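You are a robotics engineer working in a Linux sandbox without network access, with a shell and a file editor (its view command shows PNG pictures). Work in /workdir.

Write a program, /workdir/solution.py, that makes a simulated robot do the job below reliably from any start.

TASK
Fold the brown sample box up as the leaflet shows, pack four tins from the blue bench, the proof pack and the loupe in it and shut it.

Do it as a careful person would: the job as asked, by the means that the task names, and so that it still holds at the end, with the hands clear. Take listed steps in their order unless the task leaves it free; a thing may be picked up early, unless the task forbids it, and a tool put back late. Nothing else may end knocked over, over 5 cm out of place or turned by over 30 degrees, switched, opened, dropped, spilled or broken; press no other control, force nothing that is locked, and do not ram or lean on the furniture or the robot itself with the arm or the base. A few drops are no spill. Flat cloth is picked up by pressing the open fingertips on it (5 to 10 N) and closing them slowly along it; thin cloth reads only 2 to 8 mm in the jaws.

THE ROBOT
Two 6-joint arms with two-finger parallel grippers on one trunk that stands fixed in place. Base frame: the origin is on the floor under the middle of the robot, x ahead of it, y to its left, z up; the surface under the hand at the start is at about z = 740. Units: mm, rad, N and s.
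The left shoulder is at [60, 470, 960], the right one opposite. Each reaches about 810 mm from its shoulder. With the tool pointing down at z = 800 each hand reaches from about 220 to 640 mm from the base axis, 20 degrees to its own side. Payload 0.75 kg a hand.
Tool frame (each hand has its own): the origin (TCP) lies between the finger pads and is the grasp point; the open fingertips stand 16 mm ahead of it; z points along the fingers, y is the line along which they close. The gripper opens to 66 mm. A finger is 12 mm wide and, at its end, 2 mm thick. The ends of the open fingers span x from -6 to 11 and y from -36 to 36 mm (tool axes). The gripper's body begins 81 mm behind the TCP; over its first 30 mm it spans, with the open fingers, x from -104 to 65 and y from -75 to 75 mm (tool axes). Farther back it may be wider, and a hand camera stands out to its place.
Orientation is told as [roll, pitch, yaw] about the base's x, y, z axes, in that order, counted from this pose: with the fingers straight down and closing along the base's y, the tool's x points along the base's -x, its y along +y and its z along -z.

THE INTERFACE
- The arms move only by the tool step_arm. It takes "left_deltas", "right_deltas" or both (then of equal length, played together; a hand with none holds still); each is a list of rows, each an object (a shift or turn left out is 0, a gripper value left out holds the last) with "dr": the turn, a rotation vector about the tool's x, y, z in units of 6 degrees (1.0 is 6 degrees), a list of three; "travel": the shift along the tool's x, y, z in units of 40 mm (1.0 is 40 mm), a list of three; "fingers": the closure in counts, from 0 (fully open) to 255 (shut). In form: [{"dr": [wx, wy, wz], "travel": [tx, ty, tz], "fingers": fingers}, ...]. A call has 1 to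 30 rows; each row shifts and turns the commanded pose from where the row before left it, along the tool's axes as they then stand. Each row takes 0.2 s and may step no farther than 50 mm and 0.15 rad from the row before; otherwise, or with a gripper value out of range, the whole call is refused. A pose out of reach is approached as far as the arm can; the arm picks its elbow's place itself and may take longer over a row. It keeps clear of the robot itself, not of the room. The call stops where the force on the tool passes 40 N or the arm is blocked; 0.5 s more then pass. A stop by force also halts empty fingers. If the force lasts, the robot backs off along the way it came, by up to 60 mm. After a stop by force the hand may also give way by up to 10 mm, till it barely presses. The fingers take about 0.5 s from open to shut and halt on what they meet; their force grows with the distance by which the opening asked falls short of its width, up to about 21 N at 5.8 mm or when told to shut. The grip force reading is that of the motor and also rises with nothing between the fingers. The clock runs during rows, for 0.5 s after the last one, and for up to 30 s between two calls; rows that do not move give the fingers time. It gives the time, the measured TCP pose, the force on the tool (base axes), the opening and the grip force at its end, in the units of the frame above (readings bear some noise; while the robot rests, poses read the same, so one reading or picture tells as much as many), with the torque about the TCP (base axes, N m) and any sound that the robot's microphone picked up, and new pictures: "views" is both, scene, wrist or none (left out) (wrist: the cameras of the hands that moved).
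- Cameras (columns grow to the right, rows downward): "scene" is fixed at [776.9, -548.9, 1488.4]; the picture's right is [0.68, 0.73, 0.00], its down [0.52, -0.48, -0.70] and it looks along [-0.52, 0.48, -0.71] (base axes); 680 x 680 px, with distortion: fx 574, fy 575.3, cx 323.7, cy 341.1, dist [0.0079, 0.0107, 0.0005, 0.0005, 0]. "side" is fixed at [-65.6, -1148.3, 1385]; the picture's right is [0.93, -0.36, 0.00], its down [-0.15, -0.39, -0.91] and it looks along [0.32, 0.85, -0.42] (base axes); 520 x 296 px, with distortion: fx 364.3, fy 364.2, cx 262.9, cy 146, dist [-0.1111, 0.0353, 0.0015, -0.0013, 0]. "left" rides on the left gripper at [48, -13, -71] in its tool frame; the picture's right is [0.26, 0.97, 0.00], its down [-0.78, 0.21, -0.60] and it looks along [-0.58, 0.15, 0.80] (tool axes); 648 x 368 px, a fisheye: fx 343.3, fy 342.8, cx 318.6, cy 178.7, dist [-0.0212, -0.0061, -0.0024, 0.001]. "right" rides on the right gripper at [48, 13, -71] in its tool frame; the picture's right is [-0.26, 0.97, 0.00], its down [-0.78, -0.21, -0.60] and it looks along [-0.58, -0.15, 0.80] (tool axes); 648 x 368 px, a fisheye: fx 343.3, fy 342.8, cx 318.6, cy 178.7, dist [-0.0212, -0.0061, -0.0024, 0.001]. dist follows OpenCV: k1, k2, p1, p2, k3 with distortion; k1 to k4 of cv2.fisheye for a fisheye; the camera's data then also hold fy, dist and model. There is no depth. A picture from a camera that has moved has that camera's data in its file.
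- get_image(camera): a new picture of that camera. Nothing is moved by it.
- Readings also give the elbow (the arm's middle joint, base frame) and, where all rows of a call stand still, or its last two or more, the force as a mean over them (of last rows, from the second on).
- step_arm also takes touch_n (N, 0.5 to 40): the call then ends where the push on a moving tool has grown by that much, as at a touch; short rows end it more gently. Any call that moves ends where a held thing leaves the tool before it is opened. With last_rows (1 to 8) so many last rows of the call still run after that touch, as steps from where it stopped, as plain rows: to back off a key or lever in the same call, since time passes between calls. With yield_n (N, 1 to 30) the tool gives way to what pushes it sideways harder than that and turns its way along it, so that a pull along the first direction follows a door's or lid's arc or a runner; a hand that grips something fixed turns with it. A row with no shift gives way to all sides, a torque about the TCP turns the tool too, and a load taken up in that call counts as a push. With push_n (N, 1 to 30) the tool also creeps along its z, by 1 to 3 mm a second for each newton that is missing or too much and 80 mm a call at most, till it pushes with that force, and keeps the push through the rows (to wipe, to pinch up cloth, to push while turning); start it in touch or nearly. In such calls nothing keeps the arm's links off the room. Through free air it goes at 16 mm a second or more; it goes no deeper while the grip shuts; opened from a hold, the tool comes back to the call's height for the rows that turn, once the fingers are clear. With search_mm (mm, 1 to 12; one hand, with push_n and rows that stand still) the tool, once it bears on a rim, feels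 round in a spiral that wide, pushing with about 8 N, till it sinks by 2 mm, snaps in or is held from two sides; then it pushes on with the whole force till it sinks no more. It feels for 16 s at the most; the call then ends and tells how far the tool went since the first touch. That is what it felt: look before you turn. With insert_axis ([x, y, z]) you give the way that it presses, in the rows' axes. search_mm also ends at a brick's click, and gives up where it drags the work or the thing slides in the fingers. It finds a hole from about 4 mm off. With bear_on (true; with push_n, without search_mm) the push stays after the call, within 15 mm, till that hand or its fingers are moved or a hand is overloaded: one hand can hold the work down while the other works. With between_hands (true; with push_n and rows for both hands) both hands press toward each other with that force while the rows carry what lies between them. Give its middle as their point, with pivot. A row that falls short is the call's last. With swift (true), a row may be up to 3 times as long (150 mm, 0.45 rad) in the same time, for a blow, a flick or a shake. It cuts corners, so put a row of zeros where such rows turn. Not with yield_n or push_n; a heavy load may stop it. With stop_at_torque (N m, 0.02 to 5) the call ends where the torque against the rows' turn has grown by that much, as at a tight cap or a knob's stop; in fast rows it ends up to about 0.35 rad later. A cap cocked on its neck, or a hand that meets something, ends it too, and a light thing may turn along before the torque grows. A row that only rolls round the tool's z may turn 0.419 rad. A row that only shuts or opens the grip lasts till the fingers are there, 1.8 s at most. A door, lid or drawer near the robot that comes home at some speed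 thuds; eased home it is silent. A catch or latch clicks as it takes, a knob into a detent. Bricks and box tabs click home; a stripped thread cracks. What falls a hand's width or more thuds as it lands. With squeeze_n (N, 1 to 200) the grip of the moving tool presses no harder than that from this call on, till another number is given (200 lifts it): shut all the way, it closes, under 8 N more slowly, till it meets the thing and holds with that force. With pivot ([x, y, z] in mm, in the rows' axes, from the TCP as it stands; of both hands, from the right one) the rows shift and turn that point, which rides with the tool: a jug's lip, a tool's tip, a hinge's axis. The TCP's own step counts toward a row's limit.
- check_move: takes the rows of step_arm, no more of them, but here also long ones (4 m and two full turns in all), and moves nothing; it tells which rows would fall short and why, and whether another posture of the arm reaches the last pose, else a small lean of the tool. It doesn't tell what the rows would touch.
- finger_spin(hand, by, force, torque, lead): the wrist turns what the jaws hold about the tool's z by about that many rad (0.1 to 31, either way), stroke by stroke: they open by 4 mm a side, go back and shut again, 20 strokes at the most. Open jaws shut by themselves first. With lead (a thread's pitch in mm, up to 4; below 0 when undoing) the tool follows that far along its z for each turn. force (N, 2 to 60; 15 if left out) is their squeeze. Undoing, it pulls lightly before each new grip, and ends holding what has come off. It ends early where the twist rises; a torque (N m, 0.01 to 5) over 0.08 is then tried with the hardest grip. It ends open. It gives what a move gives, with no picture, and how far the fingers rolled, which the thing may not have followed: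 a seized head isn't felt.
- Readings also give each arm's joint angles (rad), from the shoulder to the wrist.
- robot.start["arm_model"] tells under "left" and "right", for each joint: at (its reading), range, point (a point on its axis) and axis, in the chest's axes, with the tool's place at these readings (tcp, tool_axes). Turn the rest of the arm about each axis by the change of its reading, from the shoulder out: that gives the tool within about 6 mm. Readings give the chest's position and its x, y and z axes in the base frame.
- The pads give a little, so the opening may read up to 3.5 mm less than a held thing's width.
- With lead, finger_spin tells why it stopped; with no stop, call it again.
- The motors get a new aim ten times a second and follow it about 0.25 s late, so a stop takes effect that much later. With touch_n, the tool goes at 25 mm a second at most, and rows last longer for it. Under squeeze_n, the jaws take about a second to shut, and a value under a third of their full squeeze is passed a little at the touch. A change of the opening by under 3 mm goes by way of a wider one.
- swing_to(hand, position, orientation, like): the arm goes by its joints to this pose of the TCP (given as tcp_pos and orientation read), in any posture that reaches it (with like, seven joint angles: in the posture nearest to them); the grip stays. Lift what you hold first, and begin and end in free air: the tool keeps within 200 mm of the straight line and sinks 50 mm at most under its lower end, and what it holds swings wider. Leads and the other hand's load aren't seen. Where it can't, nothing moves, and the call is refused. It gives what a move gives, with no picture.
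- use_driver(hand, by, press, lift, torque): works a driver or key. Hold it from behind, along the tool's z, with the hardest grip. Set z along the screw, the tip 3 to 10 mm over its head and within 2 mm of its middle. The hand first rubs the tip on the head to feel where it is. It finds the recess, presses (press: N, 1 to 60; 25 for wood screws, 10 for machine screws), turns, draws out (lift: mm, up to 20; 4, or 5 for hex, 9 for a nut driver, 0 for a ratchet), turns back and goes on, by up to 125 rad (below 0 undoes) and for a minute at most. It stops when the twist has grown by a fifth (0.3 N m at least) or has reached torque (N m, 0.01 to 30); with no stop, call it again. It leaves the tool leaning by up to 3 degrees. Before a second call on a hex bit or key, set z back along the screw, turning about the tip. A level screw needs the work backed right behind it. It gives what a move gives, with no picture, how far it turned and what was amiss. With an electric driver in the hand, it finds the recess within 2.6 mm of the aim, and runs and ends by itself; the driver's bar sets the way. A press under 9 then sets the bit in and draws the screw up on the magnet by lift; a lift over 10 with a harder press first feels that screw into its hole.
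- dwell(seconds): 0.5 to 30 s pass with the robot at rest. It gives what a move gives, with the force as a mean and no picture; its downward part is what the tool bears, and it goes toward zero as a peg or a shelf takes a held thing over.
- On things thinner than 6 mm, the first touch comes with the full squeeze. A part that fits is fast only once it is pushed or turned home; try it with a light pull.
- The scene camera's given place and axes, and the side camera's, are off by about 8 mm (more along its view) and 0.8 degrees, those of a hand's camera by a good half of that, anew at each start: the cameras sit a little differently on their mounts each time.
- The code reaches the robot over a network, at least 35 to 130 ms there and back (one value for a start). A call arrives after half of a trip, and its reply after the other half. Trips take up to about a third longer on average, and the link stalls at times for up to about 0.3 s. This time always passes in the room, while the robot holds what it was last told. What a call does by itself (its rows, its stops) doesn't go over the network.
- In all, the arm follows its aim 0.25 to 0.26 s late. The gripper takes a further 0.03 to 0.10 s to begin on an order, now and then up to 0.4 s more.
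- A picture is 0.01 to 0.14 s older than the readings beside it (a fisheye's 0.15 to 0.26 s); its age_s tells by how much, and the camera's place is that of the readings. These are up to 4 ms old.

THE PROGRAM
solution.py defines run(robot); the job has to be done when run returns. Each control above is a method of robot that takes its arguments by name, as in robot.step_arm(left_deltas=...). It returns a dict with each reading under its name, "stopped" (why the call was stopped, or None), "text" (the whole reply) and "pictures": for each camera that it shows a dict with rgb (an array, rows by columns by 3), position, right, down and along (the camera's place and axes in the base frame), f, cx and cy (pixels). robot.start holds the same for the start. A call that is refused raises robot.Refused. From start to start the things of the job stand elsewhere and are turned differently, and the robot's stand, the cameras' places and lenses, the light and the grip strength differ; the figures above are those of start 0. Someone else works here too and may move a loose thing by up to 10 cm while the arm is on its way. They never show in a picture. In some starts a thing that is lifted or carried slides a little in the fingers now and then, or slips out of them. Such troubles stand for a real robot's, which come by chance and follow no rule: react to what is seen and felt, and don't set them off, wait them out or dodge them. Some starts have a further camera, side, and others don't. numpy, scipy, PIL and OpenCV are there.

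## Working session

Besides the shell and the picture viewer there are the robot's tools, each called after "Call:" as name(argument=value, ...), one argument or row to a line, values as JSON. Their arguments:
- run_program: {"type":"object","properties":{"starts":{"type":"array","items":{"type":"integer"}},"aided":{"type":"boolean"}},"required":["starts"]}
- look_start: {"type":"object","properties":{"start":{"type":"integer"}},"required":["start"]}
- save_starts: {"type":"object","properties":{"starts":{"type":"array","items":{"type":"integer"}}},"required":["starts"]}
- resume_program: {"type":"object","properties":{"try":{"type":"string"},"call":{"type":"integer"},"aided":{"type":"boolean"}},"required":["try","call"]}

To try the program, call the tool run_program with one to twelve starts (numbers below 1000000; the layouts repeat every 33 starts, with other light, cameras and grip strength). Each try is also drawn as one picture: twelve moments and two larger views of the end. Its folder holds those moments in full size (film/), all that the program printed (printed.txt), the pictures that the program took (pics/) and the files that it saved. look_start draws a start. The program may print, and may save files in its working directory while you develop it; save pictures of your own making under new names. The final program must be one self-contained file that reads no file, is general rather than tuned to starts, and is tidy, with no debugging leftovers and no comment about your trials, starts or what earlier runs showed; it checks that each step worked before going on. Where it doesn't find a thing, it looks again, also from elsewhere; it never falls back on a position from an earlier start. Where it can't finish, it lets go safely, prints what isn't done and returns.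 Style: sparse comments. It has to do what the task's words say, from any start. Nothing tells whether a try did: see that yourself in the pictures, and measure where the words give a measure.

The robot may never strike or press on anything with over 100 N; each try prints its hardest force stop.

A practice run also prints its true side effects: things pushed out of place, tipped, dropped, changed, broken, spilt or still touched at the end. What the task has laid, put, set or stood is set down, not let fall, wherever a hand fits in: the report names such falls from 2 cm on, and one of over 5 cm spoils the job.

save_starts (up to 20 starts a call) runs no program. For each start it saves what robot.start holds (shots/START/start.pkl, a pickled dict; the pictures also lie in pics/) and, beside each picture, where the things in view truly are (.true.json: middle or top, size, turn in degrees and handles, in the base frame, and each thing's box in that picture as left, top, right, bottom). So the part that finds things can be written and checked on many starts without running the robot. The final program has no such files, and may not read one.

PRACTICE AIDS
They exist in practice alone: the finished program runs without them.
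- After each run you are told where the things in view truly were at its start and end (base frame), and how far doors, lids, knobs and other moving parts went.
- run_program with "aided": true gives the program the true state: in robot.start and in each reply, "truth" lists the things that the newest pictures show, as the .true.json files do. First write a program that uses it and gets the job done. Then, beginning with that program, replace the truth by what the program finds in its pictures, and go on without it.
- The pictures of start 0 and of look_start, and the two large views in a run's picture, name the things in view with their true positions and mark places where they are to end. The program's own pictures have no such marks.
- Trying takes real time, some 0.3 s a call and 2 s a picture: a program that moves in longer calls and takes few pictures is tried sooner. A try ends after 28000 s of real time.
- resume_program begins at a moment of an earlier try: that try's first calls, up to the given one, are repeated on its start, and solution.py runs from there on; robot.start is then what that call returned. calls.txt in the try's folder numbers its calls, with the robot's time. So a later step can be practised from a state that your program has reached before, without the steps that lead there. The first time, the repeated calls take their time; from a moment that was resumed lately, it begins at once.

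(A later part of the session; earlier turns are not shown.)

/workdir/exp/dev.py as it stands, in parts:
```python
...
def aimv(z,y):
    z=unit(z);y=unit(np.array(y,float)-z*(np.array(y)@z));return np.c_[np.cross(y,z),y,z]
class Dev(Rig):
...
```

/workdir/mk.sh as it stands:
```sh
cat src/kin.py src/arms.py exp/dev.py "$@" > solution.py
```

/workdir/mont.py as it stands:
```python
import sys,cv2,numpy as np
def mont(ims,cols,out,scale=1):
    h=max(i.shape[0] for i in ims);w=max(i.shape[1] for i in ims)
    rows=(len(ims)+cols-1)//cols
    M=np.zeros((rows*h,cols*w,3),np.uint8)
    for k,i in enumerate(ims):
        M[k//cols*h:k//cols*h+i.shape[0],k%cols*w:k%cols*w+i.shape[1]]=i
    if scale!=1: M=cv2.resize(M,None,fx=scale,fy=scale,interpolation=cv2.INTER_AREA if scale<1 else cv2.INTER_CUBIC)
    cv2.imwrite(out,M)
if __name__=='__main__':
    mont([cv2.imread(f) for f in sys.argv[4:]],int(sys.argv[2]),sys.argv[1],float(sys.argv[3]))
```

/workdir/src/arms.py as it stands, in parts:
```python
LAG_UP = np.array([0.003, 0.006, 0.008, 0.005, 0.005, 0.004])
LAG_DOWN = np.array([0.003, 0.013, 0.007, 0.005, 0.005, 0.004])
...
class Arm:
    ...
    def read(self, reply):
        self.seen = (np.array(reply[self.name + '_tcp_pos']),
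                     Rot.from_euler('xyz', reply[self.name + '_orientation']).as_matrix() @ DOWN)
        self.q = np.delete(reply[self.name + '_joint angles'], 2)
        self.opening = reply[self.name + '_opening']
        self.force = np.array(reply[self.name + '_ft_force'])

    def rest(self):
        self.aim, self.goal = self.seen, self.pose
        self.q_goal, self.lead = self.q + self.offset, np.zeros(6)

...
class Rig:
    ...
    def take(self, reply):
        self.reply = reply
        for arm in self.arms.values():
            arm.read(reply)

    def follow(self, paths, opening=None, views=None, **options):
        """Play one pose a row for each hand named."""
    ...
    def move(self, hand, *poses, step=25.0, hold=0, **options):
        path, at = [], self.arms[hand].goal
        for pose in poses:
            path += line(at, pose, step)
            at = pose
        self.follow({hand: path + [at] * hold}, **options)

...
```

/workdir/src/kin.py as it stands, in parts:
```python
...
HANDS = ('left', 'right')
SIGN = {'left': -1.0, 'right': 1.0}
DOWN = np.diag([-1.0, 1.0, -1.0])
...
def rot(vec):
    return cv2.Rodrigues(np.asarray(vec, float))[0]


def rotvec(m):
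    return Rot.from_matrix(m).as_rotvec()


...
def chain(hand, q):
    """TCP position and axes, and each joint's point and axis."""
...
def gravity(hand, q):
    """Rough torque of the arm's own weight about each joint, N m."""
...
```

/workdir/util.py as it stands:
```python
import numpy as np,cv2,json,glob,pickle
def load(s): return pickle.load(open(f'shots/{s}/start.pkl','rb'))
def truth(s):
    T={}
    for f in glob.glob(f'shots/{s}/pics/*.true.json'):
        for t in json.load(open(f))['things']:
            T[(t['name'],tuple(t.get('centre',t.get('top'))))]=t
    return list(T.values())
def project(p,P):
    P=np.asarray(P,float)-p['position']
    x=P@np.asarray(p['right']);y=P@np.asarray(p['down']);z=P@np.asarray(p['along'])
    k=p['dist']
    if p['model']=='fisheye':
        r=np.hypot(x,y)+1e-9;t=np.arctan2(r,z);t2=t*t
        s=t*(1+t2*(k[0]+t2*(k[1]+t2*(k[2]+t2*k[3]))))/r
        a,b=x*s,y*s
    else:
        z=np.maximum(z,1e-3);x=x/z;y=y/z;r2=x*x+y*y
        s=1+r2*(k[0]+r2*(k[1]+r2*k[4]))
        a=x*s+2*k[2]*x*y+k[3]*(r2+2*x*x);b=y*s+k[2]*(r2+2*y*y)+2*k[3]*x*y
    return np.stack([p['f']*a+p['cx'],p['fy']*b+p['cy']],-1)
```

View /workdir/view/a.png

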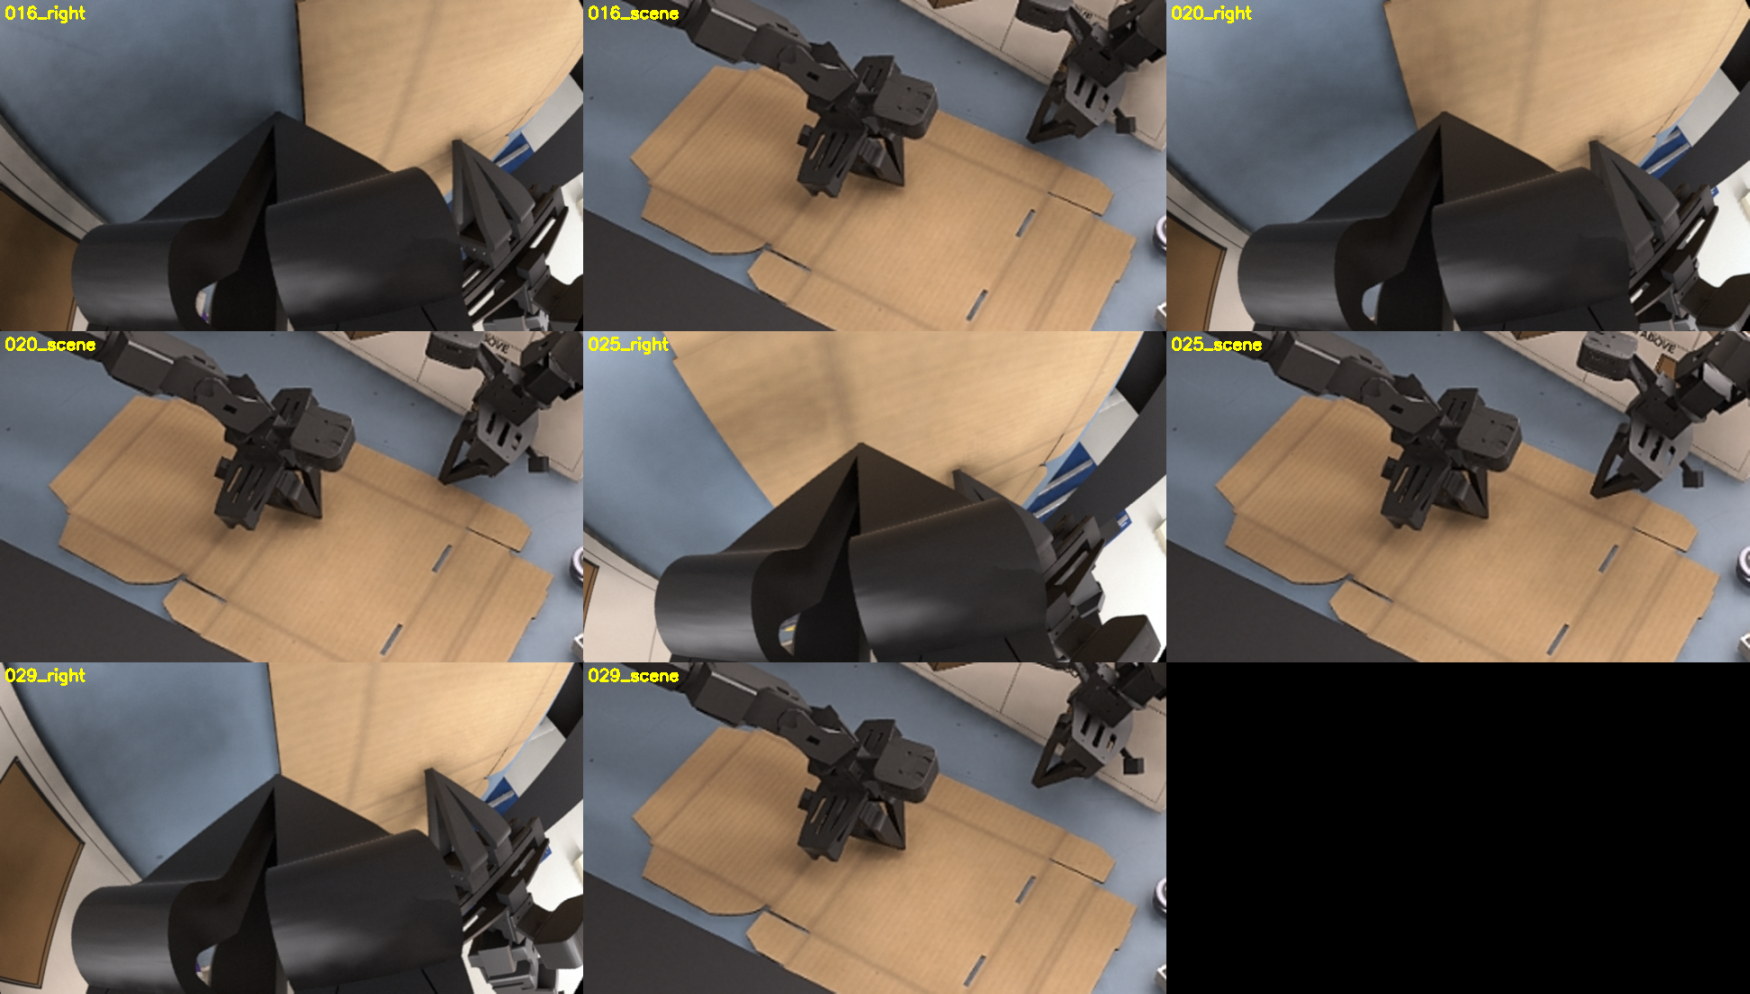

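```bash
cd /workdir; cat > exp/e4.py <<'E'
LAG_UP*=0;LAG_DOWN*=0
def run(robot):
    g=Dev(robot);rng=np.random.default_rng(0);out=[]
    for a in g.arms.values(): a.offset*=0;a.rest()
    g.move('left',(np.array([300,420,1020.]),DOWN),opening=0)
    for h in('right','left'):
        a=g.arms[h]
        for q0 in([.7,0.0,2.0,.0,.9,0.],[.9,.3,1.6,.3,.9,1.],[1.05,.6,1.2,-.3,1.1,0.],[1.15,.85,.75,.3,1.4,0.],[1.15,.3,1.8,0,.45,0.]):
            q0=np.array(q0);g.move(h,chain(h,q0)[:2],opening=0)
            q=q0.copy()
            for k in range(4):
                d=rng.choice([-1,1],6)*np.array([.003,.005,.005,.006,.006,.006]) if k%2==0 else -d
                for n in(2,2,2,2,5):
                    g.follow({h:[chain(h,q+d*(i+1))[:2] for i in range(n)]});q=q+d*n
                    out.append((h,q.copy(),d.copy(),n,g.reply))
            for s in (1,2,4):
                g.take(robot.dwell(seconds=s));out.append((h,q.copy(),d.copy(),-s,g.reply))
        g.move(h,(np.array([300,-420*SIGN[h],1020.]),DOWN))
    g.move('right',(np.array([380,-30,900.]),aimv([0,.0,-1],[-1,0,0])))
    g.move('left',(np.array([380,110,990.]),aimv([0,-.25,-1],[1,0,0])),opening=66)
    for sp in (0,45,90,135,180):
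        g.move('right',(np.array([380,-30,900.]),aimv([0,.0,-1],[-1,0,0])@rot(Z*np.radians(sp))),hold=2)
        r=robot.get_image(camera='left');out.append(('pic',g.reply,r))
    pickle.dump(out,open('log.pkl','wb'))
E
sed -i 's/np.array(\[380,-30,900.\])/np.array([380,-100,900.])/; s/np.array(\[380,110,990.\]),aimv(\[0,-.25,-1\]/np.array([380,90,900.]),aimv([0,-1,-1]/' exp/e4.py
sh mk.sh exp/e4.py
```

```text
(no output)
```

Call:
run_program(
  starts=[24,8],
)

```text
start 24: the program ran to its end; ended at 358 s after 255 calls; force stops 0; side effects: none; picture: runs/006_start24/film.png
truly, at the start (base frame, mm): brown sample box middle [358.0, -62.0, 741.0], turned -2.0 degrees; tin middle [462.0, -279.0, 749.0], turned -76.0 degrees; brown sample box inside top [358.0, -60.0, 743.0], turned -2.0 degrees; tin middle [549.0, -331.0, 749.0], turned 8.0 degrees; tin middle [270.0, 390.0, 749.0], turned 169.0 degrees; tin middle [610.0, 250.0, 749.0], turned -110.0 degrees; proof pack middle [386.0, -320.0, 749.0], turned 150.0 degrees; loupe middle [537.0, 337.0, 749.0], turned 175.0 degrees; brown sample box inner wall middle [353.0, -217.0, 741.0], turned to 0.0 degrees (shut 90.0, open 0.0); brown sample box wall top middle [354.0, -192.0, 741.0], turned to -0.0 degrees (shut 90.0, open 0.0); brown sample box front wall middle [355.0, -166.0, 741.0], turned to -0.0 degrees (shut 90.0, open 0.0); brown sample box lid middle [363.0, 141.0, 741.0], turned to 0.0 degrees (shut 90.0, open 0.0); brown sample box left lid wing middle [254.0, 147.0, 741.0], turned to 0.0 degrees (shut 90.0, open 0.0); brown sample box back wall middle [360.0, 42.0, 741.0], turned to -0.0 degrees (shut 90.0, open 0.0); brown sample box right front ear middle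 [474.0, -172.0, 741.0], turned to -0.0 degrees (shut 90.0, open 0.0); brown sample box left back ear middle [242.0, 45.0, 741.0], turned to 0.0 degrees (shut 90.0, open 0.0)
truly, at the end (base frame, mm): brown sample box middle [358.0, -62.0, 741.0], turned -2.0 degrees; tin middle [462.0, -279.0, 749.0], turned -76.0 degrees; brown sample box inside top [358.0, -60.0, 743.0], turned -2.0 degrees; tin middle [549.0, -331.0, 749.0], turned 8.0 degrees; tin middle [270.0, 390.0, 749.0], turned 169.0 degrees; tin middle [610.0, 250.0, 749.0], turned -110.0 degrees; proof pack middle [386.0, -320.0, 749.0], turned 150.0 degrees; loupe middle [537.0, 337.0, 749.0], turned 175.0 degrees; brown sample box back wall middle [360.0, 42.0, 741.0], turned to -0.0 degrees (shut 90.0, open 0.0); brown sample box lid middle [363.0, 141.0, 741.0], turned to 0.0 degrees (shut 90.0, open 0.0); brown sample box front wall middle [355.0, -166.0, 741.0], turned to -0.0 degrees (shut 90.0, open 0.0); brown sample box wall top middle [354.0, -192.0, 741.0], turned to -0.0 degrees (shut 90.0, open 0.0); brown sample box right side middle [477.0, -65.0, 741.0], turned to 0.0 degrees (shut 90.0, open 0.0); brown sample box right lid wing middle [472.0, 141.0, 741.0], turned to 0.0 degrees (shut 90.0, open 0.0); brown sample box right back ear middle [479.0, 38.0, 741.0], turned to 0.0 degrees (shut 90.0, open 0.0); brown sample box right front ear middle [474.0, -172.0, 741.0], turned to -0.0 degrees (shut 90.0, open 0.0)
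truly, parts that move: brown sample box inner wall turns from 90 (shut) to 0 (open) degrees: 0 at the start, 0 to 0 on the way, 0 at the end; brown sample box wall top turns from 90 (shut) to 0 (open) degrees: -0 at the start, -0 to -0 on the way, -0 at the end; brown sample box front wall turns from 90 (shut) to 0 (open) degrees: -0 at the start, -0 to -0 on the way, -0 at the end; brown sample box lid turns from 90 (shut) to 0 (open) degrees: 0 at the start, 0 to 0 on the way, 0 at the end; brown sample box left lid wing turns from 90 (shut) to 0 (open) degrees: 0 at the start, 0 to 0 on the way, 0 at the end; brown sample box back wall turns from 90 (shut) to 0 (open) degrees: -0 at the start, -0 to -0 on the way, -0 at the end; brown sample box right front ear turns from 90 (shut) to 0 (open) degrees: -0 at the start, -0 to -0 on the way, -0 at the end; brown sample box left back ear turns from 90 (shut) to 0 (open) degrees: 0 at the start, 0 to 0 on the way, 0 at the end

start 8: the program ran to its end; ended at 379 s after 255 calls; force stops 0; side effects: none; picture: runs/006_start8/film.png
truly, at the start (base frame, mm): brown sample box middle [436.0, 38.0, 741.0], turned -1.0 degrees; tin middle [524.0, -239.0, 749.0], turned -79.0 degrees; brown sample box inside top [436.0, 40.0, 743.0], turned -1.0 degrees; tin middle [450.0, -227.0, 749.0], turned -77.0 degrees; tin middle [379.0, 419.0, 749.0], turned -120.0 degrees; tin middle [461.0, 431.0, 749.0], turned -23.0 degrees; proof pack middle [374.0, -276.0, 749.0], turned 5.0 degrees; loupe middle [685.0, 339.0, 749.0], turned 85.0 degrees; brown sample box left lid wing middle [330.0, 246.0, 741.0], turned to 0.0 degrees (shut 90.0, open 0.0); brown sample box left back ear middle [318.0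, 144.0, 741.0], turned to 0.0 degrees (shut 90.0, open 0.0); brown sample box lid middle [439.0, 241.0, 741.0], turned to 0.0 degrees (shut 90.0, open 0.0); brown sample box left front ear middle [315.0, -67.0, 741.0], turned to -0.0 degrees (shut 90.0, open 0.0); brown sample box back wall middle [437.0, 142.0, 741.0], turned to -0.0 degrees (shut 90.0, open 0.0); brown sample box inner wall middle [433.0, -118.0, 741.0], turned to 0.0 degrees (shut 90.0, open 0.0); brown sample box wall top middle [433.0, -92.0, 741.0], turned to -0.0 degrees (shut 90.0, open 0.0); brown sample box front wall middle [434.0, -66.0, 741.0], turned to -0.0 degrees (shut 90.0, open 0.0)
truly, at the end (base frame, mm): brown sample box middle [436.0, 38.0, 741.0], turned -1.0 degrees; tin middle [524.0, -239.0, 749.0], turned -79.0 degrees; brown sample box inside top [436.0, 40.0, 743.0], turned -1.0 degrees; tin middle [450.0, -227.0, 749.0], turned -77.0 degrees; tin middle [379.0, 419.0, 749.0], turned -120.0 degrees; tin middle [461.0, 431.0, 749.0], turned -23.0 degrees; proof pack middle [374.0, -276.0, 749.0], turned 5.0 degrees; loupe middle [685.0, 339.0, 749.0], turned 85.0 degrees; brown sample box inner wall middle [433.0, -118.0, 741.0], turned to 0.0 degrees (shut 90.0, open 0.0); brown sample box wall top middle [433.0, -92.0, 741.0], turned to -0.0 degrees (shut 90.0, open 0.0); brown sample box front wall middle [434.0, -66.0, 741.0], turned to -0.0 degrees (shut 90.0, open 0.0); brown sample box left front ear middle [315.0, -67.0, 741.0], turned to -0.0 degrees (shut 90.0, open 0.0); brown sample box back wall middle [437.0, 142.0, 741.0], turned to -0.0 degrees (shut 90.0, open 0.0); brown sample box left back ear middle [318.0, 144.0, 741.0], turned to 0.0 degrees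 (shut 90.0, open 0.0); brown sample box left side middle [316.0, 40.0, 741.0], turned to 0.0 degrees (shut 90.0, open 0.0); brown sample box lid middle [439.0, 241.0, 741.0], turned to 0.0 degrees (shut 90.0, open 0.0)
truly, parts that move: brown sample box left lid wing turns from 90 (shut) to 0 (open) degrees: 0 at the start, 0 to 0 on the way, 0 at the end; brown sample box left back ear turns from 90 (shut) to 0 (open) degrees: 0 at the start, 0 to 0 on the way, 0 at the end; brown sample box lid turns from 90 (shut) to 0 (open) degrees: 0 at the start, 0 to 0 on the way, 0 at the end; brown sample box left front ear turns from 90 (shut) to 0 (open) degrees: -0 at the start, -0 to -0 on the way, -0 at the end; brown sample box back wall turns from 90 (shut) to 0 (open) degrees: -0 at the start, -0 to -0 on the way, -0 at the end; brown sample box inner wall turns from 90 (shut) to 0 (open) degrees: 0 at the start, 0 to 0 on the way, 0 at the end; brown sample box wall top turns from 90 (shut) to 0 (open) degrees: -0 at the start, -0 to -0 on the way, -0 at the end; brown sample box front wall turns from 90 (shut) to 0 (open) degrees: -0 at the start, -0 to -0 on the way, -0 at the end
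```

```bash
cd /workdir; cat > exp/id.py <<'E'
exec(open('src/kin.py').read());import pickle
np.set_printoptions(suppress=True,linewidth=170)
for st in(24,8):
  L=pickle.load(open(f'runs/006_start{st}/log.pkl','rb'))
  for h in HANDS:
    D=[]
    for o in L:
        if o[0]!=h: continue
        _,qc,d,n,l=o;q=np.delete(l[h+'_joint angles'],2);p,R,pt,ax=chain(h,q)
        tau=np.cross(ax,p-pt)@np.array(l[h+'_ft_force'])/1000+ax@np.array(l[h+'_torque'])
        D.append((q-qc,tau,gravity(h,q),np.sign(d),np.full(6,n)))
    E,T,G,S,N=np.array(D).transpose(1,0,2)
    if st==24 and h=='right':
        for i in range(46+5,46+23): print(N[i,0],S[i],(E[i]*1000).round(),T[i].round(2))
    print(st,h)
    for j in range(6):
        A=np.c_[E[:,j],G[:,j],np.ones(len(E))][:,:3 if j==1 else 2];k=np.linalg.lstsq(A,T[:,j],rcond=None)[0]
        m=N[:,j]==5
        print(' j',j,'kp',k.round(2),np.std(A@k-T[:,j]).round(2),'G',G[m,j].reshape(5,4).mean(1).round(1),'lag+',(-E[m&(S[:,j]>0),j]*1000).reshape(5,2).mean(1).round(1),'lag-',(E[m&(S[:,j]<0),j]*1000).reshape(5,2).mean(1).round(1))
E
python3 exp/id.py; python3 mont.py view/a.png 2 1.3 $(ls runs/006_start24/pics/*_left.png | tail -5)
```

```text
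24 left
 j 0 kp [-9.58  0.  ] 0.43 G [0. 0. 0. 0. 0.] lag+ [ 3.   4.5  3.5  2.5 -1. ] lag- [0.  0.  2.5 5.  6. ]
 j 1 kp [72.54 -0.39  2.78] 1.07 G [ 5.4  7.4  9.3 10.2  7.3] lag+ [ 8.  6.  0. -7.  3.] lag- [10.5 19.  28.  42.5 22.5]
 j 2 kp [118.67   0.13] 1.71 G [3.9 4.3 4.3 4.4 4. ] lag+ [ 5.  7. 16. 24.  8.] lag- [  8.    3.   -3.5 -19.5  -1. ]
 j 3 kp [ 3.27 -0.07] 0.17 G [-0.  -0.1  0.2 -0.3  0. ] lag+ [-2.   3.5  2.  13.  16.5] lag- [ 11.    5.5   1.   -3.5 -14.5]
 j 4 kp [-77.37   0.06] 1.34 G [0.2 0.3 0.2 0.2 0.5] lag+ [ 0.5 -3.5 -6.  -8.5  2.5] lag- [ 2.   5.5 10.  18.5  6.5]
 j 5 kp [0.73 0.05] 0.06 G [ 0.  0. -0.  0. -0.] lag+ [ 10.    4.    4.   -1.  -12.5] lag- [ 2.5  4.5 -0.5  7.5 11. ]
2.0 [ 1. -1. -1.  1. -1. -1.] [-1.  6. -4. -9.  9.  2.] [-0.96  1.33  2.32 -0.01  1.4  -0.01]
2.0 [ 1. -1. -1.  1. -1. -1.] [-2. 16. -1. -9. 12.  4.] [-0.35  1.85  2.12  0.13  1.12 -0.01]
2.0 [ 1. -1. -1.  1. -1. -1.] [ 1. 26. -1. -7. 12.  2.] [ 0.34  2.07  0.04  0.1  -0.72 -0.03]
2.0 [ 1. -1. -1.  1. -1. -1.] [-4. 31. -5. -7. 15. -0.] [-0.18  2.82  0.57  0.01 -0.57 -0.02]
5.0 [ 1. -1. -1.  1. -1. -1.] [-3. 30. -4. -7. 15. -2.] [ 0.13  1.89 -0.8  -0.1  -1.25 -0.04]
2.0 [ 1. -1. -1.  1. -1.  1.] [ -2.  30.  -1. -10.  13.  -5.] [ 0.23  2.7   1.12  0.11 -0.04 -0.09]
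2.0 [ 1. -1. -1.  1. -1.  1.] [ -4.  27.   0.  -3.  10. -10.] [ 0.23  2.67  0.47  0.09 -0.56 -0.03]
2.0 [ 1. -1. -1.  1. -1.  1.] [ -2.  27.   1. -10.  13.  -3.] [ 0.39  3.55  1.61  0.26  0.01 -0.03]
2.0 [ 1. -1. -1.  1. -1.  1.] [ -2.  26.   1.  -3.  14. -10.] [ 0.31  3.08  1.23  0.17 -0.1  -0.04]
5.0 [ 1. -1. -1.  1. -1.  1.] [ -3.  27.   3.  -3.  11. -10.] [ 0.06  3.18  1.4   0.12  0.05 -0.02]
2.0 [-1.  1.  1. -1.  1. -1.] [  4.  17. -11.  -3.   8.   2.] [ 0.71  0.23 -2.04  0.14 -1.89  0.05]
2.0 [-1.  1.  1. -1.  1. -1.] [  5.   7. -15.  -5.   6.   5.] [ 0.04 -1.53 -2.3  -0.09 -1.45  0.05]
2.0 [-1.  1.  1. -1.  1. -1.] [  4.  -1. -17.  -4.   7.   5.] [ 0.18 -1.51 -1.21  0.05 -0.57  0.04]
2.0 [-1.  1.  1. -1.  1. -1.] [ 3. -3. -9. -6.  2. -0.] [-0.13 -1.24 -0.66 -0.   -0.17  0.04]
5.0 [-1.  1.  1. -1.  1. -1.] [  6.   0. -20.  -5.  10.   5.] [-0.1  -1.96 -1.54 -0.09 -0.61  0.08]
-1.0 [-1.  1.  1. -1.  1. -1.] [  4.   0. -18.  -5.  12.   5.] [ 0.19 -1.86 -1.41 -0.06 -0.54  0.07]
-2.0 [-1.  1.  1. -1.  1. -1.] [  4.   2. -17.  -5.  12.   5.] [ 0.37 -1.12 -0.61  0.16 -0.19  0.09]
-4.0 [-1.  1.  1. -1.  1. -1.] [  4.   2. -15.  -5.  12.   5.] [ 0.44 -1.26 -0.45  0.12  0.05  0.03]
24 right
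 j 0 kp [17.07  0.  ] 0.44 G [0. 0. 0. 0. 0.] lag+ [4.5 1.  3.  2.5 2. ] lag- [2.5 5.  4.5 5.  0.5]
 j 1 kp [115.08  -0.38   2.27] 1.19 G [ 5.4  7.6  9.2 10.2  7.5] lag+ [ 7.   3.5  2.5 -3.5  7. ] lag- [13.5 21.  28.5 35.5 19.5]
 j 2 kp [118.07   0.16] 1.77 G [4.1 4.2 4.3 4.4 4. ] lag+ [ 8.  12.  17.  18.5  7.5] lag- [  7.5   1.5  -0.5 -13.    7.5]
 j 3 kp [1.23 0.04] 0.16 G [-0.  -0.1  0.2 -0.2  0. ] lag+ [ 4.  11.5  5.  13.5 19.5] lag- [ 2.5 -8.5 -3.5 -8.  -3.5]
 j 4 kp [-16.58  -0.44] 1.26 G [0.3 0.2 0.2 0.2 0.5] lag+ [  2.5  -3.5  -6.  -11.5   0.5] lag- [ 4.   9.  13.  11.5  8. ]
 j 5 kp [ 3.09 -0.48] 0.05 G [ 0.  0. -0.  0.  0.] lag+ [ 2.5  2.   5.5 -1.  -3. ] lag- [-2.  11.5  1.5  5.5  2. ]
8 left
 j 0 kp [-22.43   0.  ] 0.56 G [0. 0. 0. 0. 0.] lag+ [4.  2.5 2.5 0.  0.5] lag- [1.  1.  1.  2.5 5. ]
 j 1 kp [55.79 -0.2   1.48] 1.36 G [ 5.4  7.4  9.3 10.2  7.3] lag+ [ 8.5  3.5  3.  -6.   3. ] lag- [15.5 19.5 32.  43.5 22.5]
 j 2 kp [137.26   0.28] 2.22 G [3.9 4.3 4.2 4.4 4. ] lag+ [ 9.   8.5 18.5 28.  12. ] lag- [  4.5   4.   -0.5 -17.5   6.5]
 j 3 kp [2.1  0.19] 0.19 G [-0.  -0.1  0.2 -0.3  0. ] lag+ [ 1.5  7.   3.5 14.  15.5] lag- [  7.5   1.    1.5  -7.  -11. ]
 j 4 kp [-48.88   0.47] 1.77 G [0.2 0.3 0.2 0.2 0.5] lag+ [-3.  -3.  -5.5 -7.5 -4. ] lag- [ 7.   8.  14.5 21.   5.5]
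 j 5 kp [-0.11  0.12] 0.05 G [-0.  0. -0.  0. -0.] lag+ [ 9.5  5.5  7.5 -2.5 -9.5] lag- [-0.5  4.   4.   8.5  6.5]
8 right
 j 0 kp [11.82  0.  ] 0.41 G [0. 0. 0. 0. 0.] lag+ [5. 3. 3. 3. 1.] lag- [ 3.   0.  -0.   2.5 -0.5]
 j 1 kp [106.06  -0.29   2.11] 1.25 G [ 5.4  7.6  9.2 10.2  7.4] lag+ [ 8.5  8.   9.5  0.  10. ] lag- [10.5 19.5 25.  31.  14. ]
 j 2 kp [140.52   0.12] 1.75 G [4.1 4.2 4.3 4.4 4. ] lag+ [ 7.  11.   9.5 16.   7. ] lag- [12.   5.   2.  -8.5  5. ]
 j 3 kp [3.79 0.01] 0.16 G [-0.  -0.1  0.2 -0.2  0. ] lag+ [ 0.5  4.5  2.  12.5 21.5] lag- [ 8.5  3.   3.  -3.5  0.5]
 j 4 kp [-16.99  -0.37] 1.25 G [0.3 0.2 0.2 0.2 0.5] lag+ [ 5.  -2.  -0.5 -9.  -6. ] lag- [ 3.   8.5 12.5 10.   7. ]
 j 5 kp [0.94 0.22] 0.06 G [ 0.  0. -0.  0.  0.] lag+ [ 8.5  5.  11.  -2.  -5.5] lag- [-8.   2.  -3.5  4.   2.5]
```

View /workdir/view/a.png

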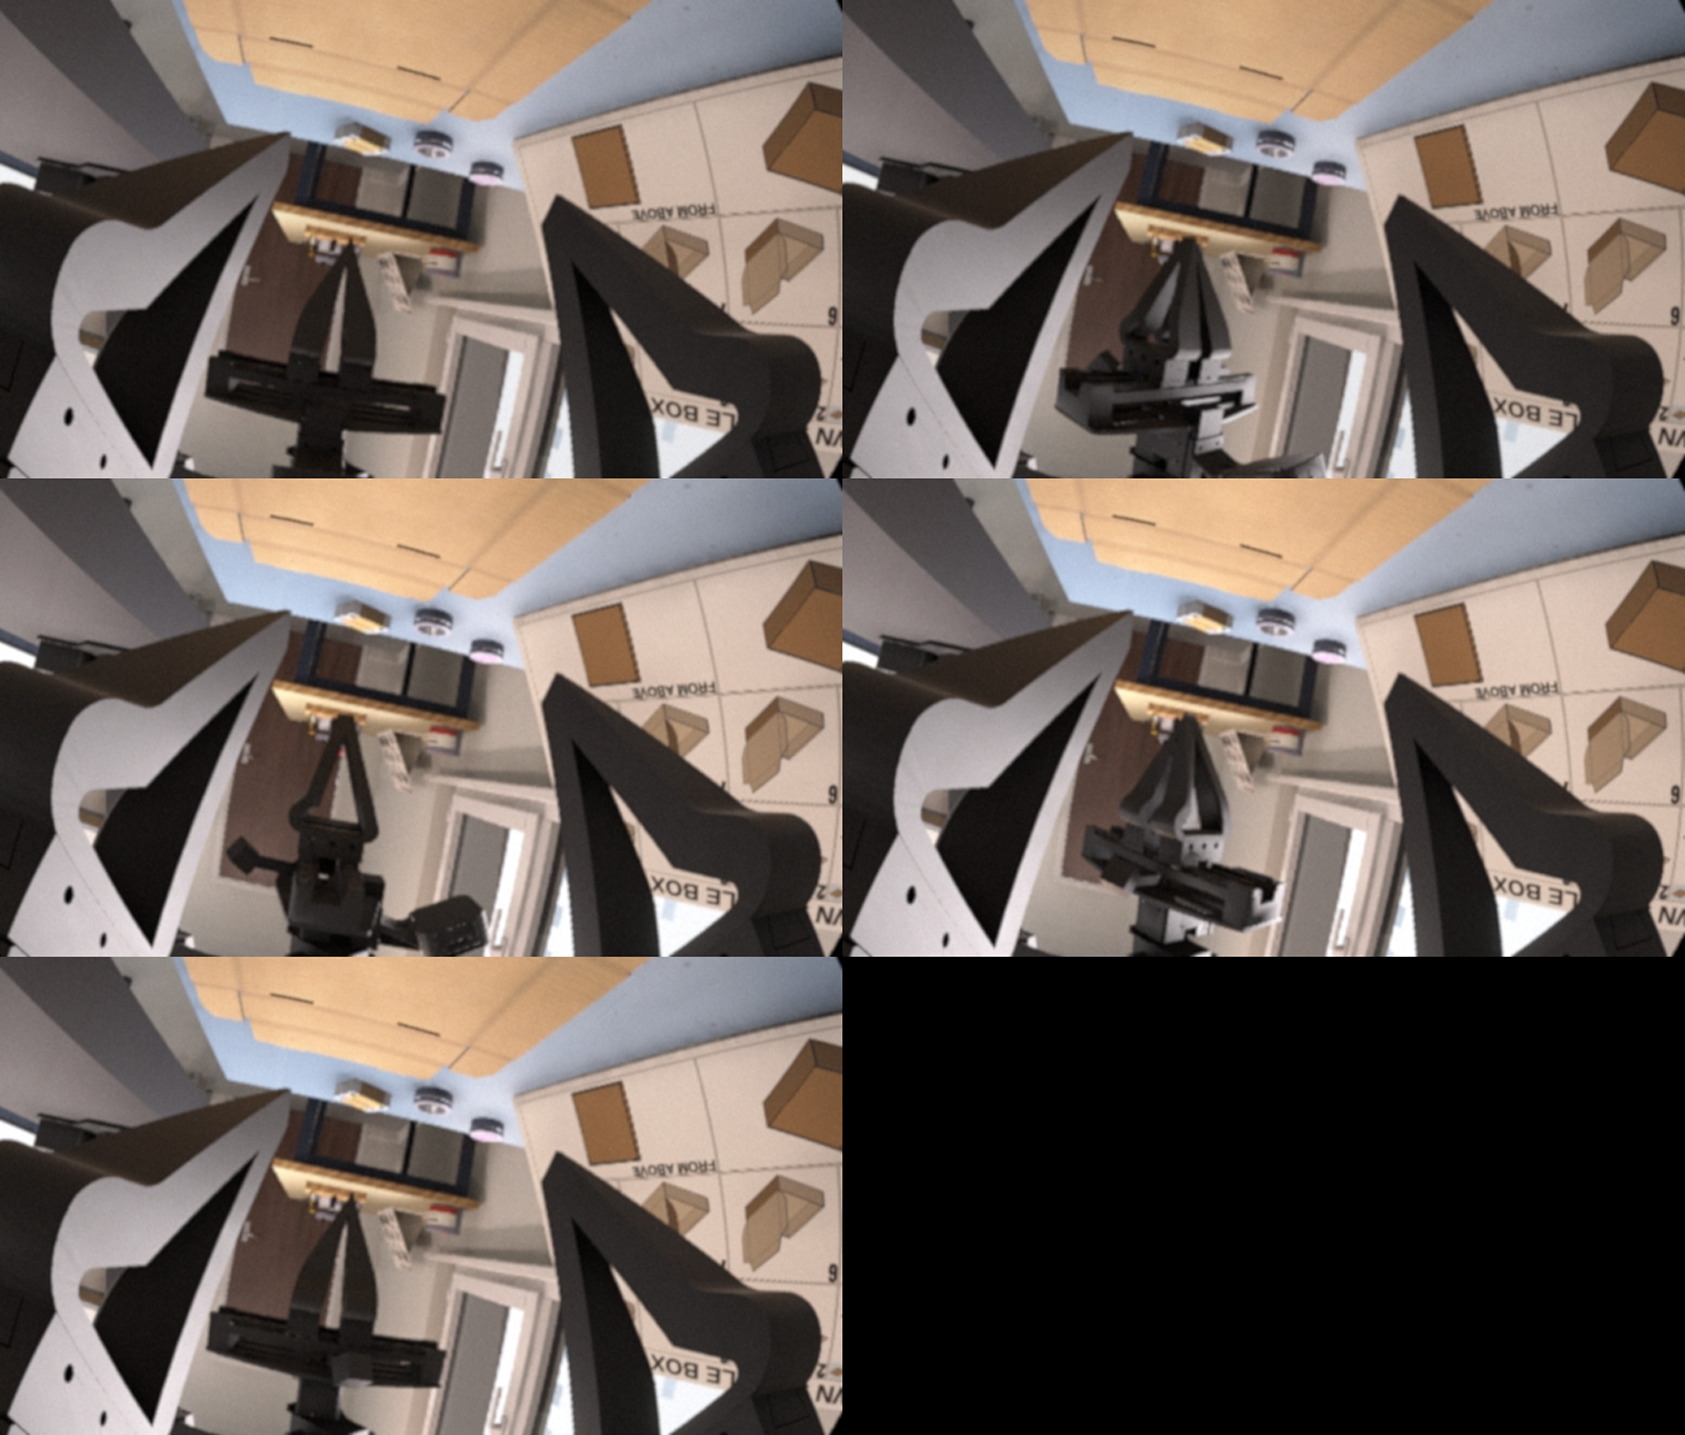

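```bash
cd /workdir; cat > exp/id2.py <<'E'
exec(open('src/kin.py').read());import pickle
from util import *
np.set_printoptions(suppress=True,linewidth=170)
for st in(24,8):
  L=pickle.load(open(f'runs/006_start{st}/log.pkl','rb'))
  for h in HANDS:
    D=[]
    for o in L:
        if o[0]!=h: continue
        _,qc,d,n,l=o;q=np.delete(l[h+'_joint angles'],2);p,R=chain(h,qc)[:2];A=rot(Z*SIGN[h]*qc[0])
        Rm=Rot.from_euler('xyz',l[h+'_orientation']).as_matrix()@DOWN
        D.append(np.r_[A.T@(l[h+'_tcp_pos']-p),A.T@rotvec(Rm@R.T)*1000,A.T@l[h+'_ft_force'],A.T@l[h+'_torque'],A.T@(chain(h,q)[0]-l[h+'_tcp_pos']),n])
    D=np.array(D);print(st,h);print(D[D[:,-1]==5].reshape(5,4,-1).mean(1)[:,:-1].round(1))
    if st==24 and h=='right': print(D[51:69].round(1))
L=pickle.load(open(f'runs/006_start24/log.pkl','rb'));ims=[]
for o in [o for o in L if o[0]=='pic'][0:3:2]:
    l=o[1];p=np.array(l['right_tcp_pos']);R=Rot.from_euler('xyz',l['right_orientation']).as_matrix()@DOWN
    a,z=np.meshgrid(np.arange(-130,110,1/3),np.arange(-150,50,1/3));ax=R[:,1] if not ims else R[:,0]
    pic=o[2]['pictures']['left'];im=cv2.remap(pic['rgb'],project(pic,p+a[...,None]*ax+z[...,None]*R[:,2]).astype(np.float32),None,cv2.INTER_CUBIC)
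    im=(255*(im/255)**.5).astype(np.uint8);im[::30,::3]=0;im[::3,::30]=0;ims.append(im)
cv2.imwrite('view/a.png',np.hstack(ims)[...,::-1])
E
PYTHONPATH=. python3 exp/id2.py
```

```text
Traceback (most recent call last):
  File "/workdir/exp/id2.py", line 1, in <module>
    exec(open('src/kin.py').read());import pickle
    ~~~~^^^^^^^^^^^^^^^^^^^^^^^^^^^
  File "<string>", line 2, in <module>
ModuleNotFoundError: No module named 'cv2'
```

View /workdir/view/a.png

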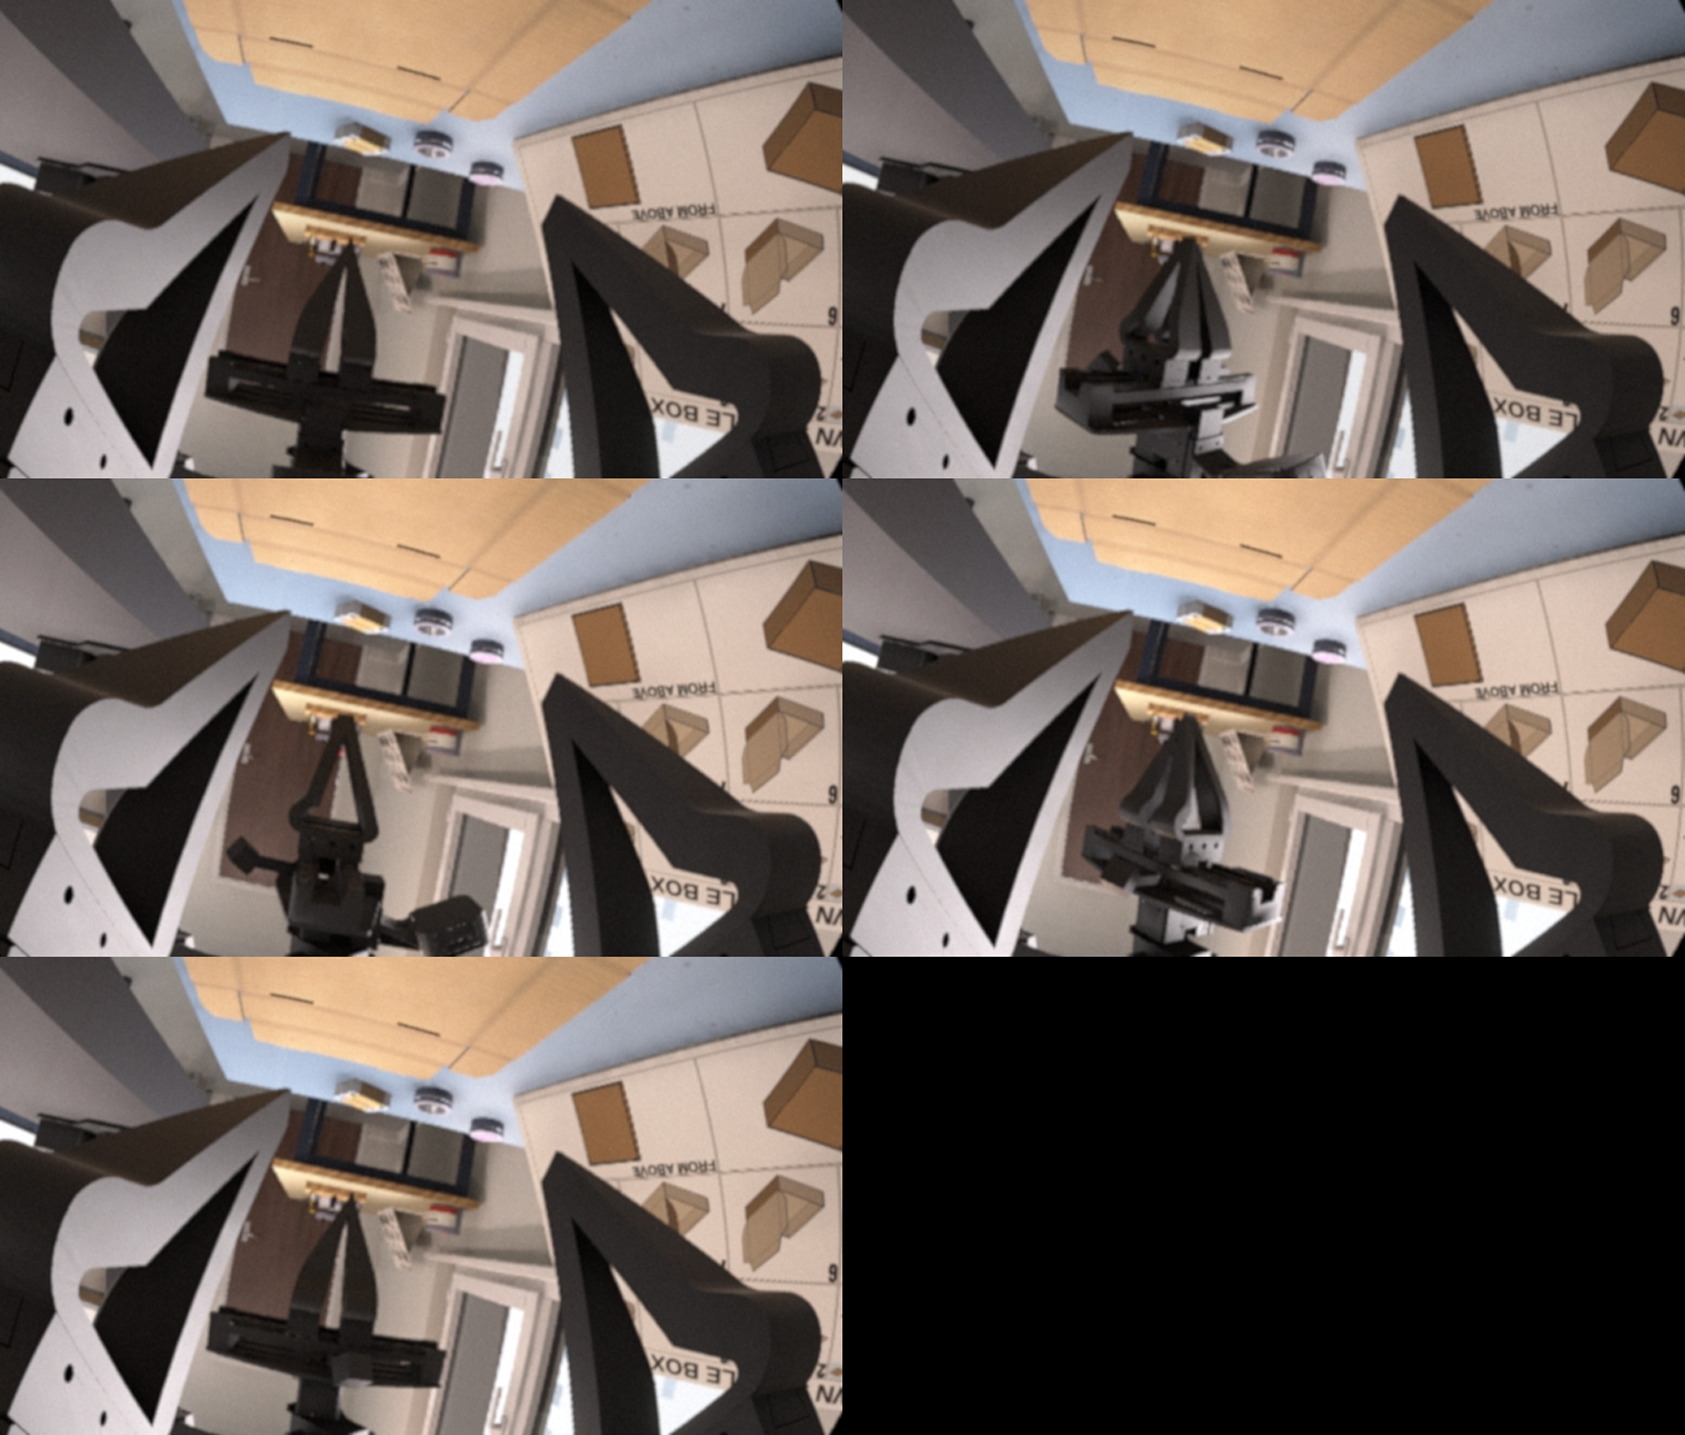

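```bash
cd /workdir; python3 - < exp/id2.py
```

```text
24 left
[[-0.4 -0.4 -1.  -5.3  2.1  1.8  1.1 -0.  -1.2 -0.  -0.1  0.  -0.  -0.1 -0.2]
 [-0.3  1.  -2.7 -0.4  9.   1.5  1.1 -0.3 -0.5  0.   0.  -0.   0.2 -0.2 -0. ]
 [ 0.2  0.2 -4.9  1.1 12.2  0.8  2.5  0.1 -1.2 -0.   0.   0.   0.2  0.4 -0. ]
 [ 1.   0.4 -8.4  7.4 16.9 -0.5  1.1 -0.1 -1.6  0.  -0.   0.   0.   0.1 -0.3]
 [ 0.6 -0.6 -3.7  7.2  5.7 -2.   0.8  0.1 -1.5  0.  -0.2 -0.   0.2  0.2  0.1]]
24 right
[[  0.3  -0.5  -1.3  -1.1   2.1   0.6   1.    0.2  -1.3  -0.   -0.1   0.   -0.1  -0.1  -0. ]
 [ -0.2  -0.5  -3.6  -8.   11.    2.6   1.6  -0.   -1.   -0.    0.1   0.    0.2   0.2   0.1]
 [  0.3  -0.5  -5.3  -5.2  13.2   0.5   3.5  -0.2  -0.8   0.    0.   -0.    0.2  -0.1   0.3]
 [  0.6  -1.2  -7.1 -10.   14.2   0.3   9.1  -0.    1.3  -0.    0.3   0.1  -0.    0.   -0.5]
 [ -0.9  -1.7  -3.4  -8.7   8.9   2.4   1.   -0.3  -1.7  -0.   -0.   -0.    0.    0.3  -0.3]]
[[ -1.4  -2.8  -1.7 -10.4   9.4  -4.9  -6.5  -0.9  -1.3  -0.1   0.1  -0.    0.4   0.5   0.2   2. ]
 [ -3.4  -3.2  -8.  -10.   24.6  -6.6  -4.    0.   -2.3  -0.1   0.3  -0.1   0.    0.3   0.2   2. ]
 [ -3.9  -1.6 -13.1  -7.8  34.3  -3.1   5.3   0.1  -4.2  -0.1   0.3  -0.1  -0.    0.6  -0.4   2. ]
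 [ -4.   -3.7 -14.8  -7.3  38.   -6.7   5.   -0.8  -5.4  -0.1   0.3  -0.1   0.1  -0.   -0.5   2. ]
 [ -2.9  -2.8 -15.1  -7.7  37.6  -3.3   8.9  -0.5  -3.7  -0.1   0.3  -0.1  -0.5  -0.5  -0.6   5. ]
 [ -3.6  -2.7 -16.  -12.   41.5   0.6   2.8   0.2  -4.5  -0.1   0.3  -0.    0.1  -0.4  -0.6   2. ]
 [ -2.9  -3.  -16.   -7.3  38.2   2.9   5.6   0.   -4.6  -0.1   0.3  -0.1   0.   -0.    0.2   2. ]
 [ -3.5  -2.5 -16.5 -11.2  42.7   0.6   3.    0.5  -5.9  -0.1   0.3  -0.1   0.2  -0.6   0.3   2. ]
 [ -3.4  -2.6 -16.7  -5.9  41.9   1.6   3.6   0.3  -5.   -0.1   0.3  -0.    0.2   0.6   0.5   2. ]
 [ -2.5  -2.2 -18.2  -6.6  42.7   4.    3.4  -0.   -4.9  -0.    0.3  -0.1   0.1  -0.3   0.4   5. ]
 [  1.2   1.6  -6.1  -2.6  13.   -0.1   9.8   0.5  -0.5   0.1  -0.1   0.    0.1   0.1  -0.2   2. ]
 [  2.1   2.2   1.4  -2.6  -3.3  -1.1   5.6  -0.4   2.2   0.1  -0.3   0.1   0.3  -0.3  -0.1   2. ]
 [  2.5   1.4   6.5  -1.9 -12.7  -3.1   0.6   0.1   2.1   0.1  -0.3   0.1   0.3   0.1   0.    2. ]
 [  2.1   0.6   5.4  -5.  -11.9   2.7  -0.9  -0.3   1.8   0.1  -0.2   0.1  -0.1   0.1  -0.3   2. ]
 [  2.9   2.    5.9  -3.9 -11.3  -2.1   1.   -0.3   2.9   0.1  -0.3   0.    0.6   0.2   0.8   5. ]
 [  2.5   1.7   5.2  -4.3  -8.3  -2.1   0.8   0.2   2.8   0.1  -0.3   0.   -0.   -0.6   0.7  -1. ]
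 [  2.    1.5   4.5  -4.6  -6.4  -2.1  -0.8   0.7   1.6   0.1  -0.2   0.    0.1  -0.5  -0.1  -2. ]
 [  1.6   1.3   3.5  -6.1  -2.5  -2.3  -1.7   0.9   2.1   0.1  -0.1   0.    0.1  -0.2   0.2  -4. ]]
8 left
[[-0.3  0.2 -1.2 -2.3  6.3 -0.5  1.2  0.3 -1.5  0.  -0.  -0.   0.2 -0.1  0.1]
 [-0.4  0.8 -3.3  3.3  9.7 -2.   1.5  0.2 -0.5  0.  -0.  -0.   0.1 -0.3 -0.3]
 [-0.   0.3 -5.1  1.6 14.   1.8  1.9  0.  -1.1 -0.1  0.   0.  -0.   0.5 -0.2]
 [ 0.9  1.1 -8.2  9.7 16.4  0.1 -0.6 -0.4 -1.4 -0.  -0.1  0.   0.1 -0.1 -0.4]
 [-0.2  0.3 -4.2  6.9 10.4 -0.8  1.7  0.4 -1.9 -0.  -0.1  0.   0.  -0.1 -0.3]]
8 right
[[-0.5  0.3 -1.2  2.1  2.1  4.5  1.2  0.1 -1.2  0.  -0.  -0.   0.2 -0.1 -0.1]
 [-0.1 -0.9 -2.3 -0.9  6.8  0.5  1.8 -0.2 -1.   0.  -0.  -0.   0.1  0.2  0. ]
 [-0.3 -1.  -3.8 -1.4 10.9  1.6  2.   0.1 -1.1 -0.   0.  -0.   0.1  0.1 -0. ]
 [ 0.6 -1.8 -5.9 -7.8 12.5 -1.9  1.7 -0.3 -1.2  0.  -0.1 -0.  -0.   0.3 -0.3]
 [-0.8 -1.2 -1.2 -6.3  6.9 -0.2  0.9 -0.5 -1.3 -0.  -0.   0.   0.1 -0.2 -0.2]]
```

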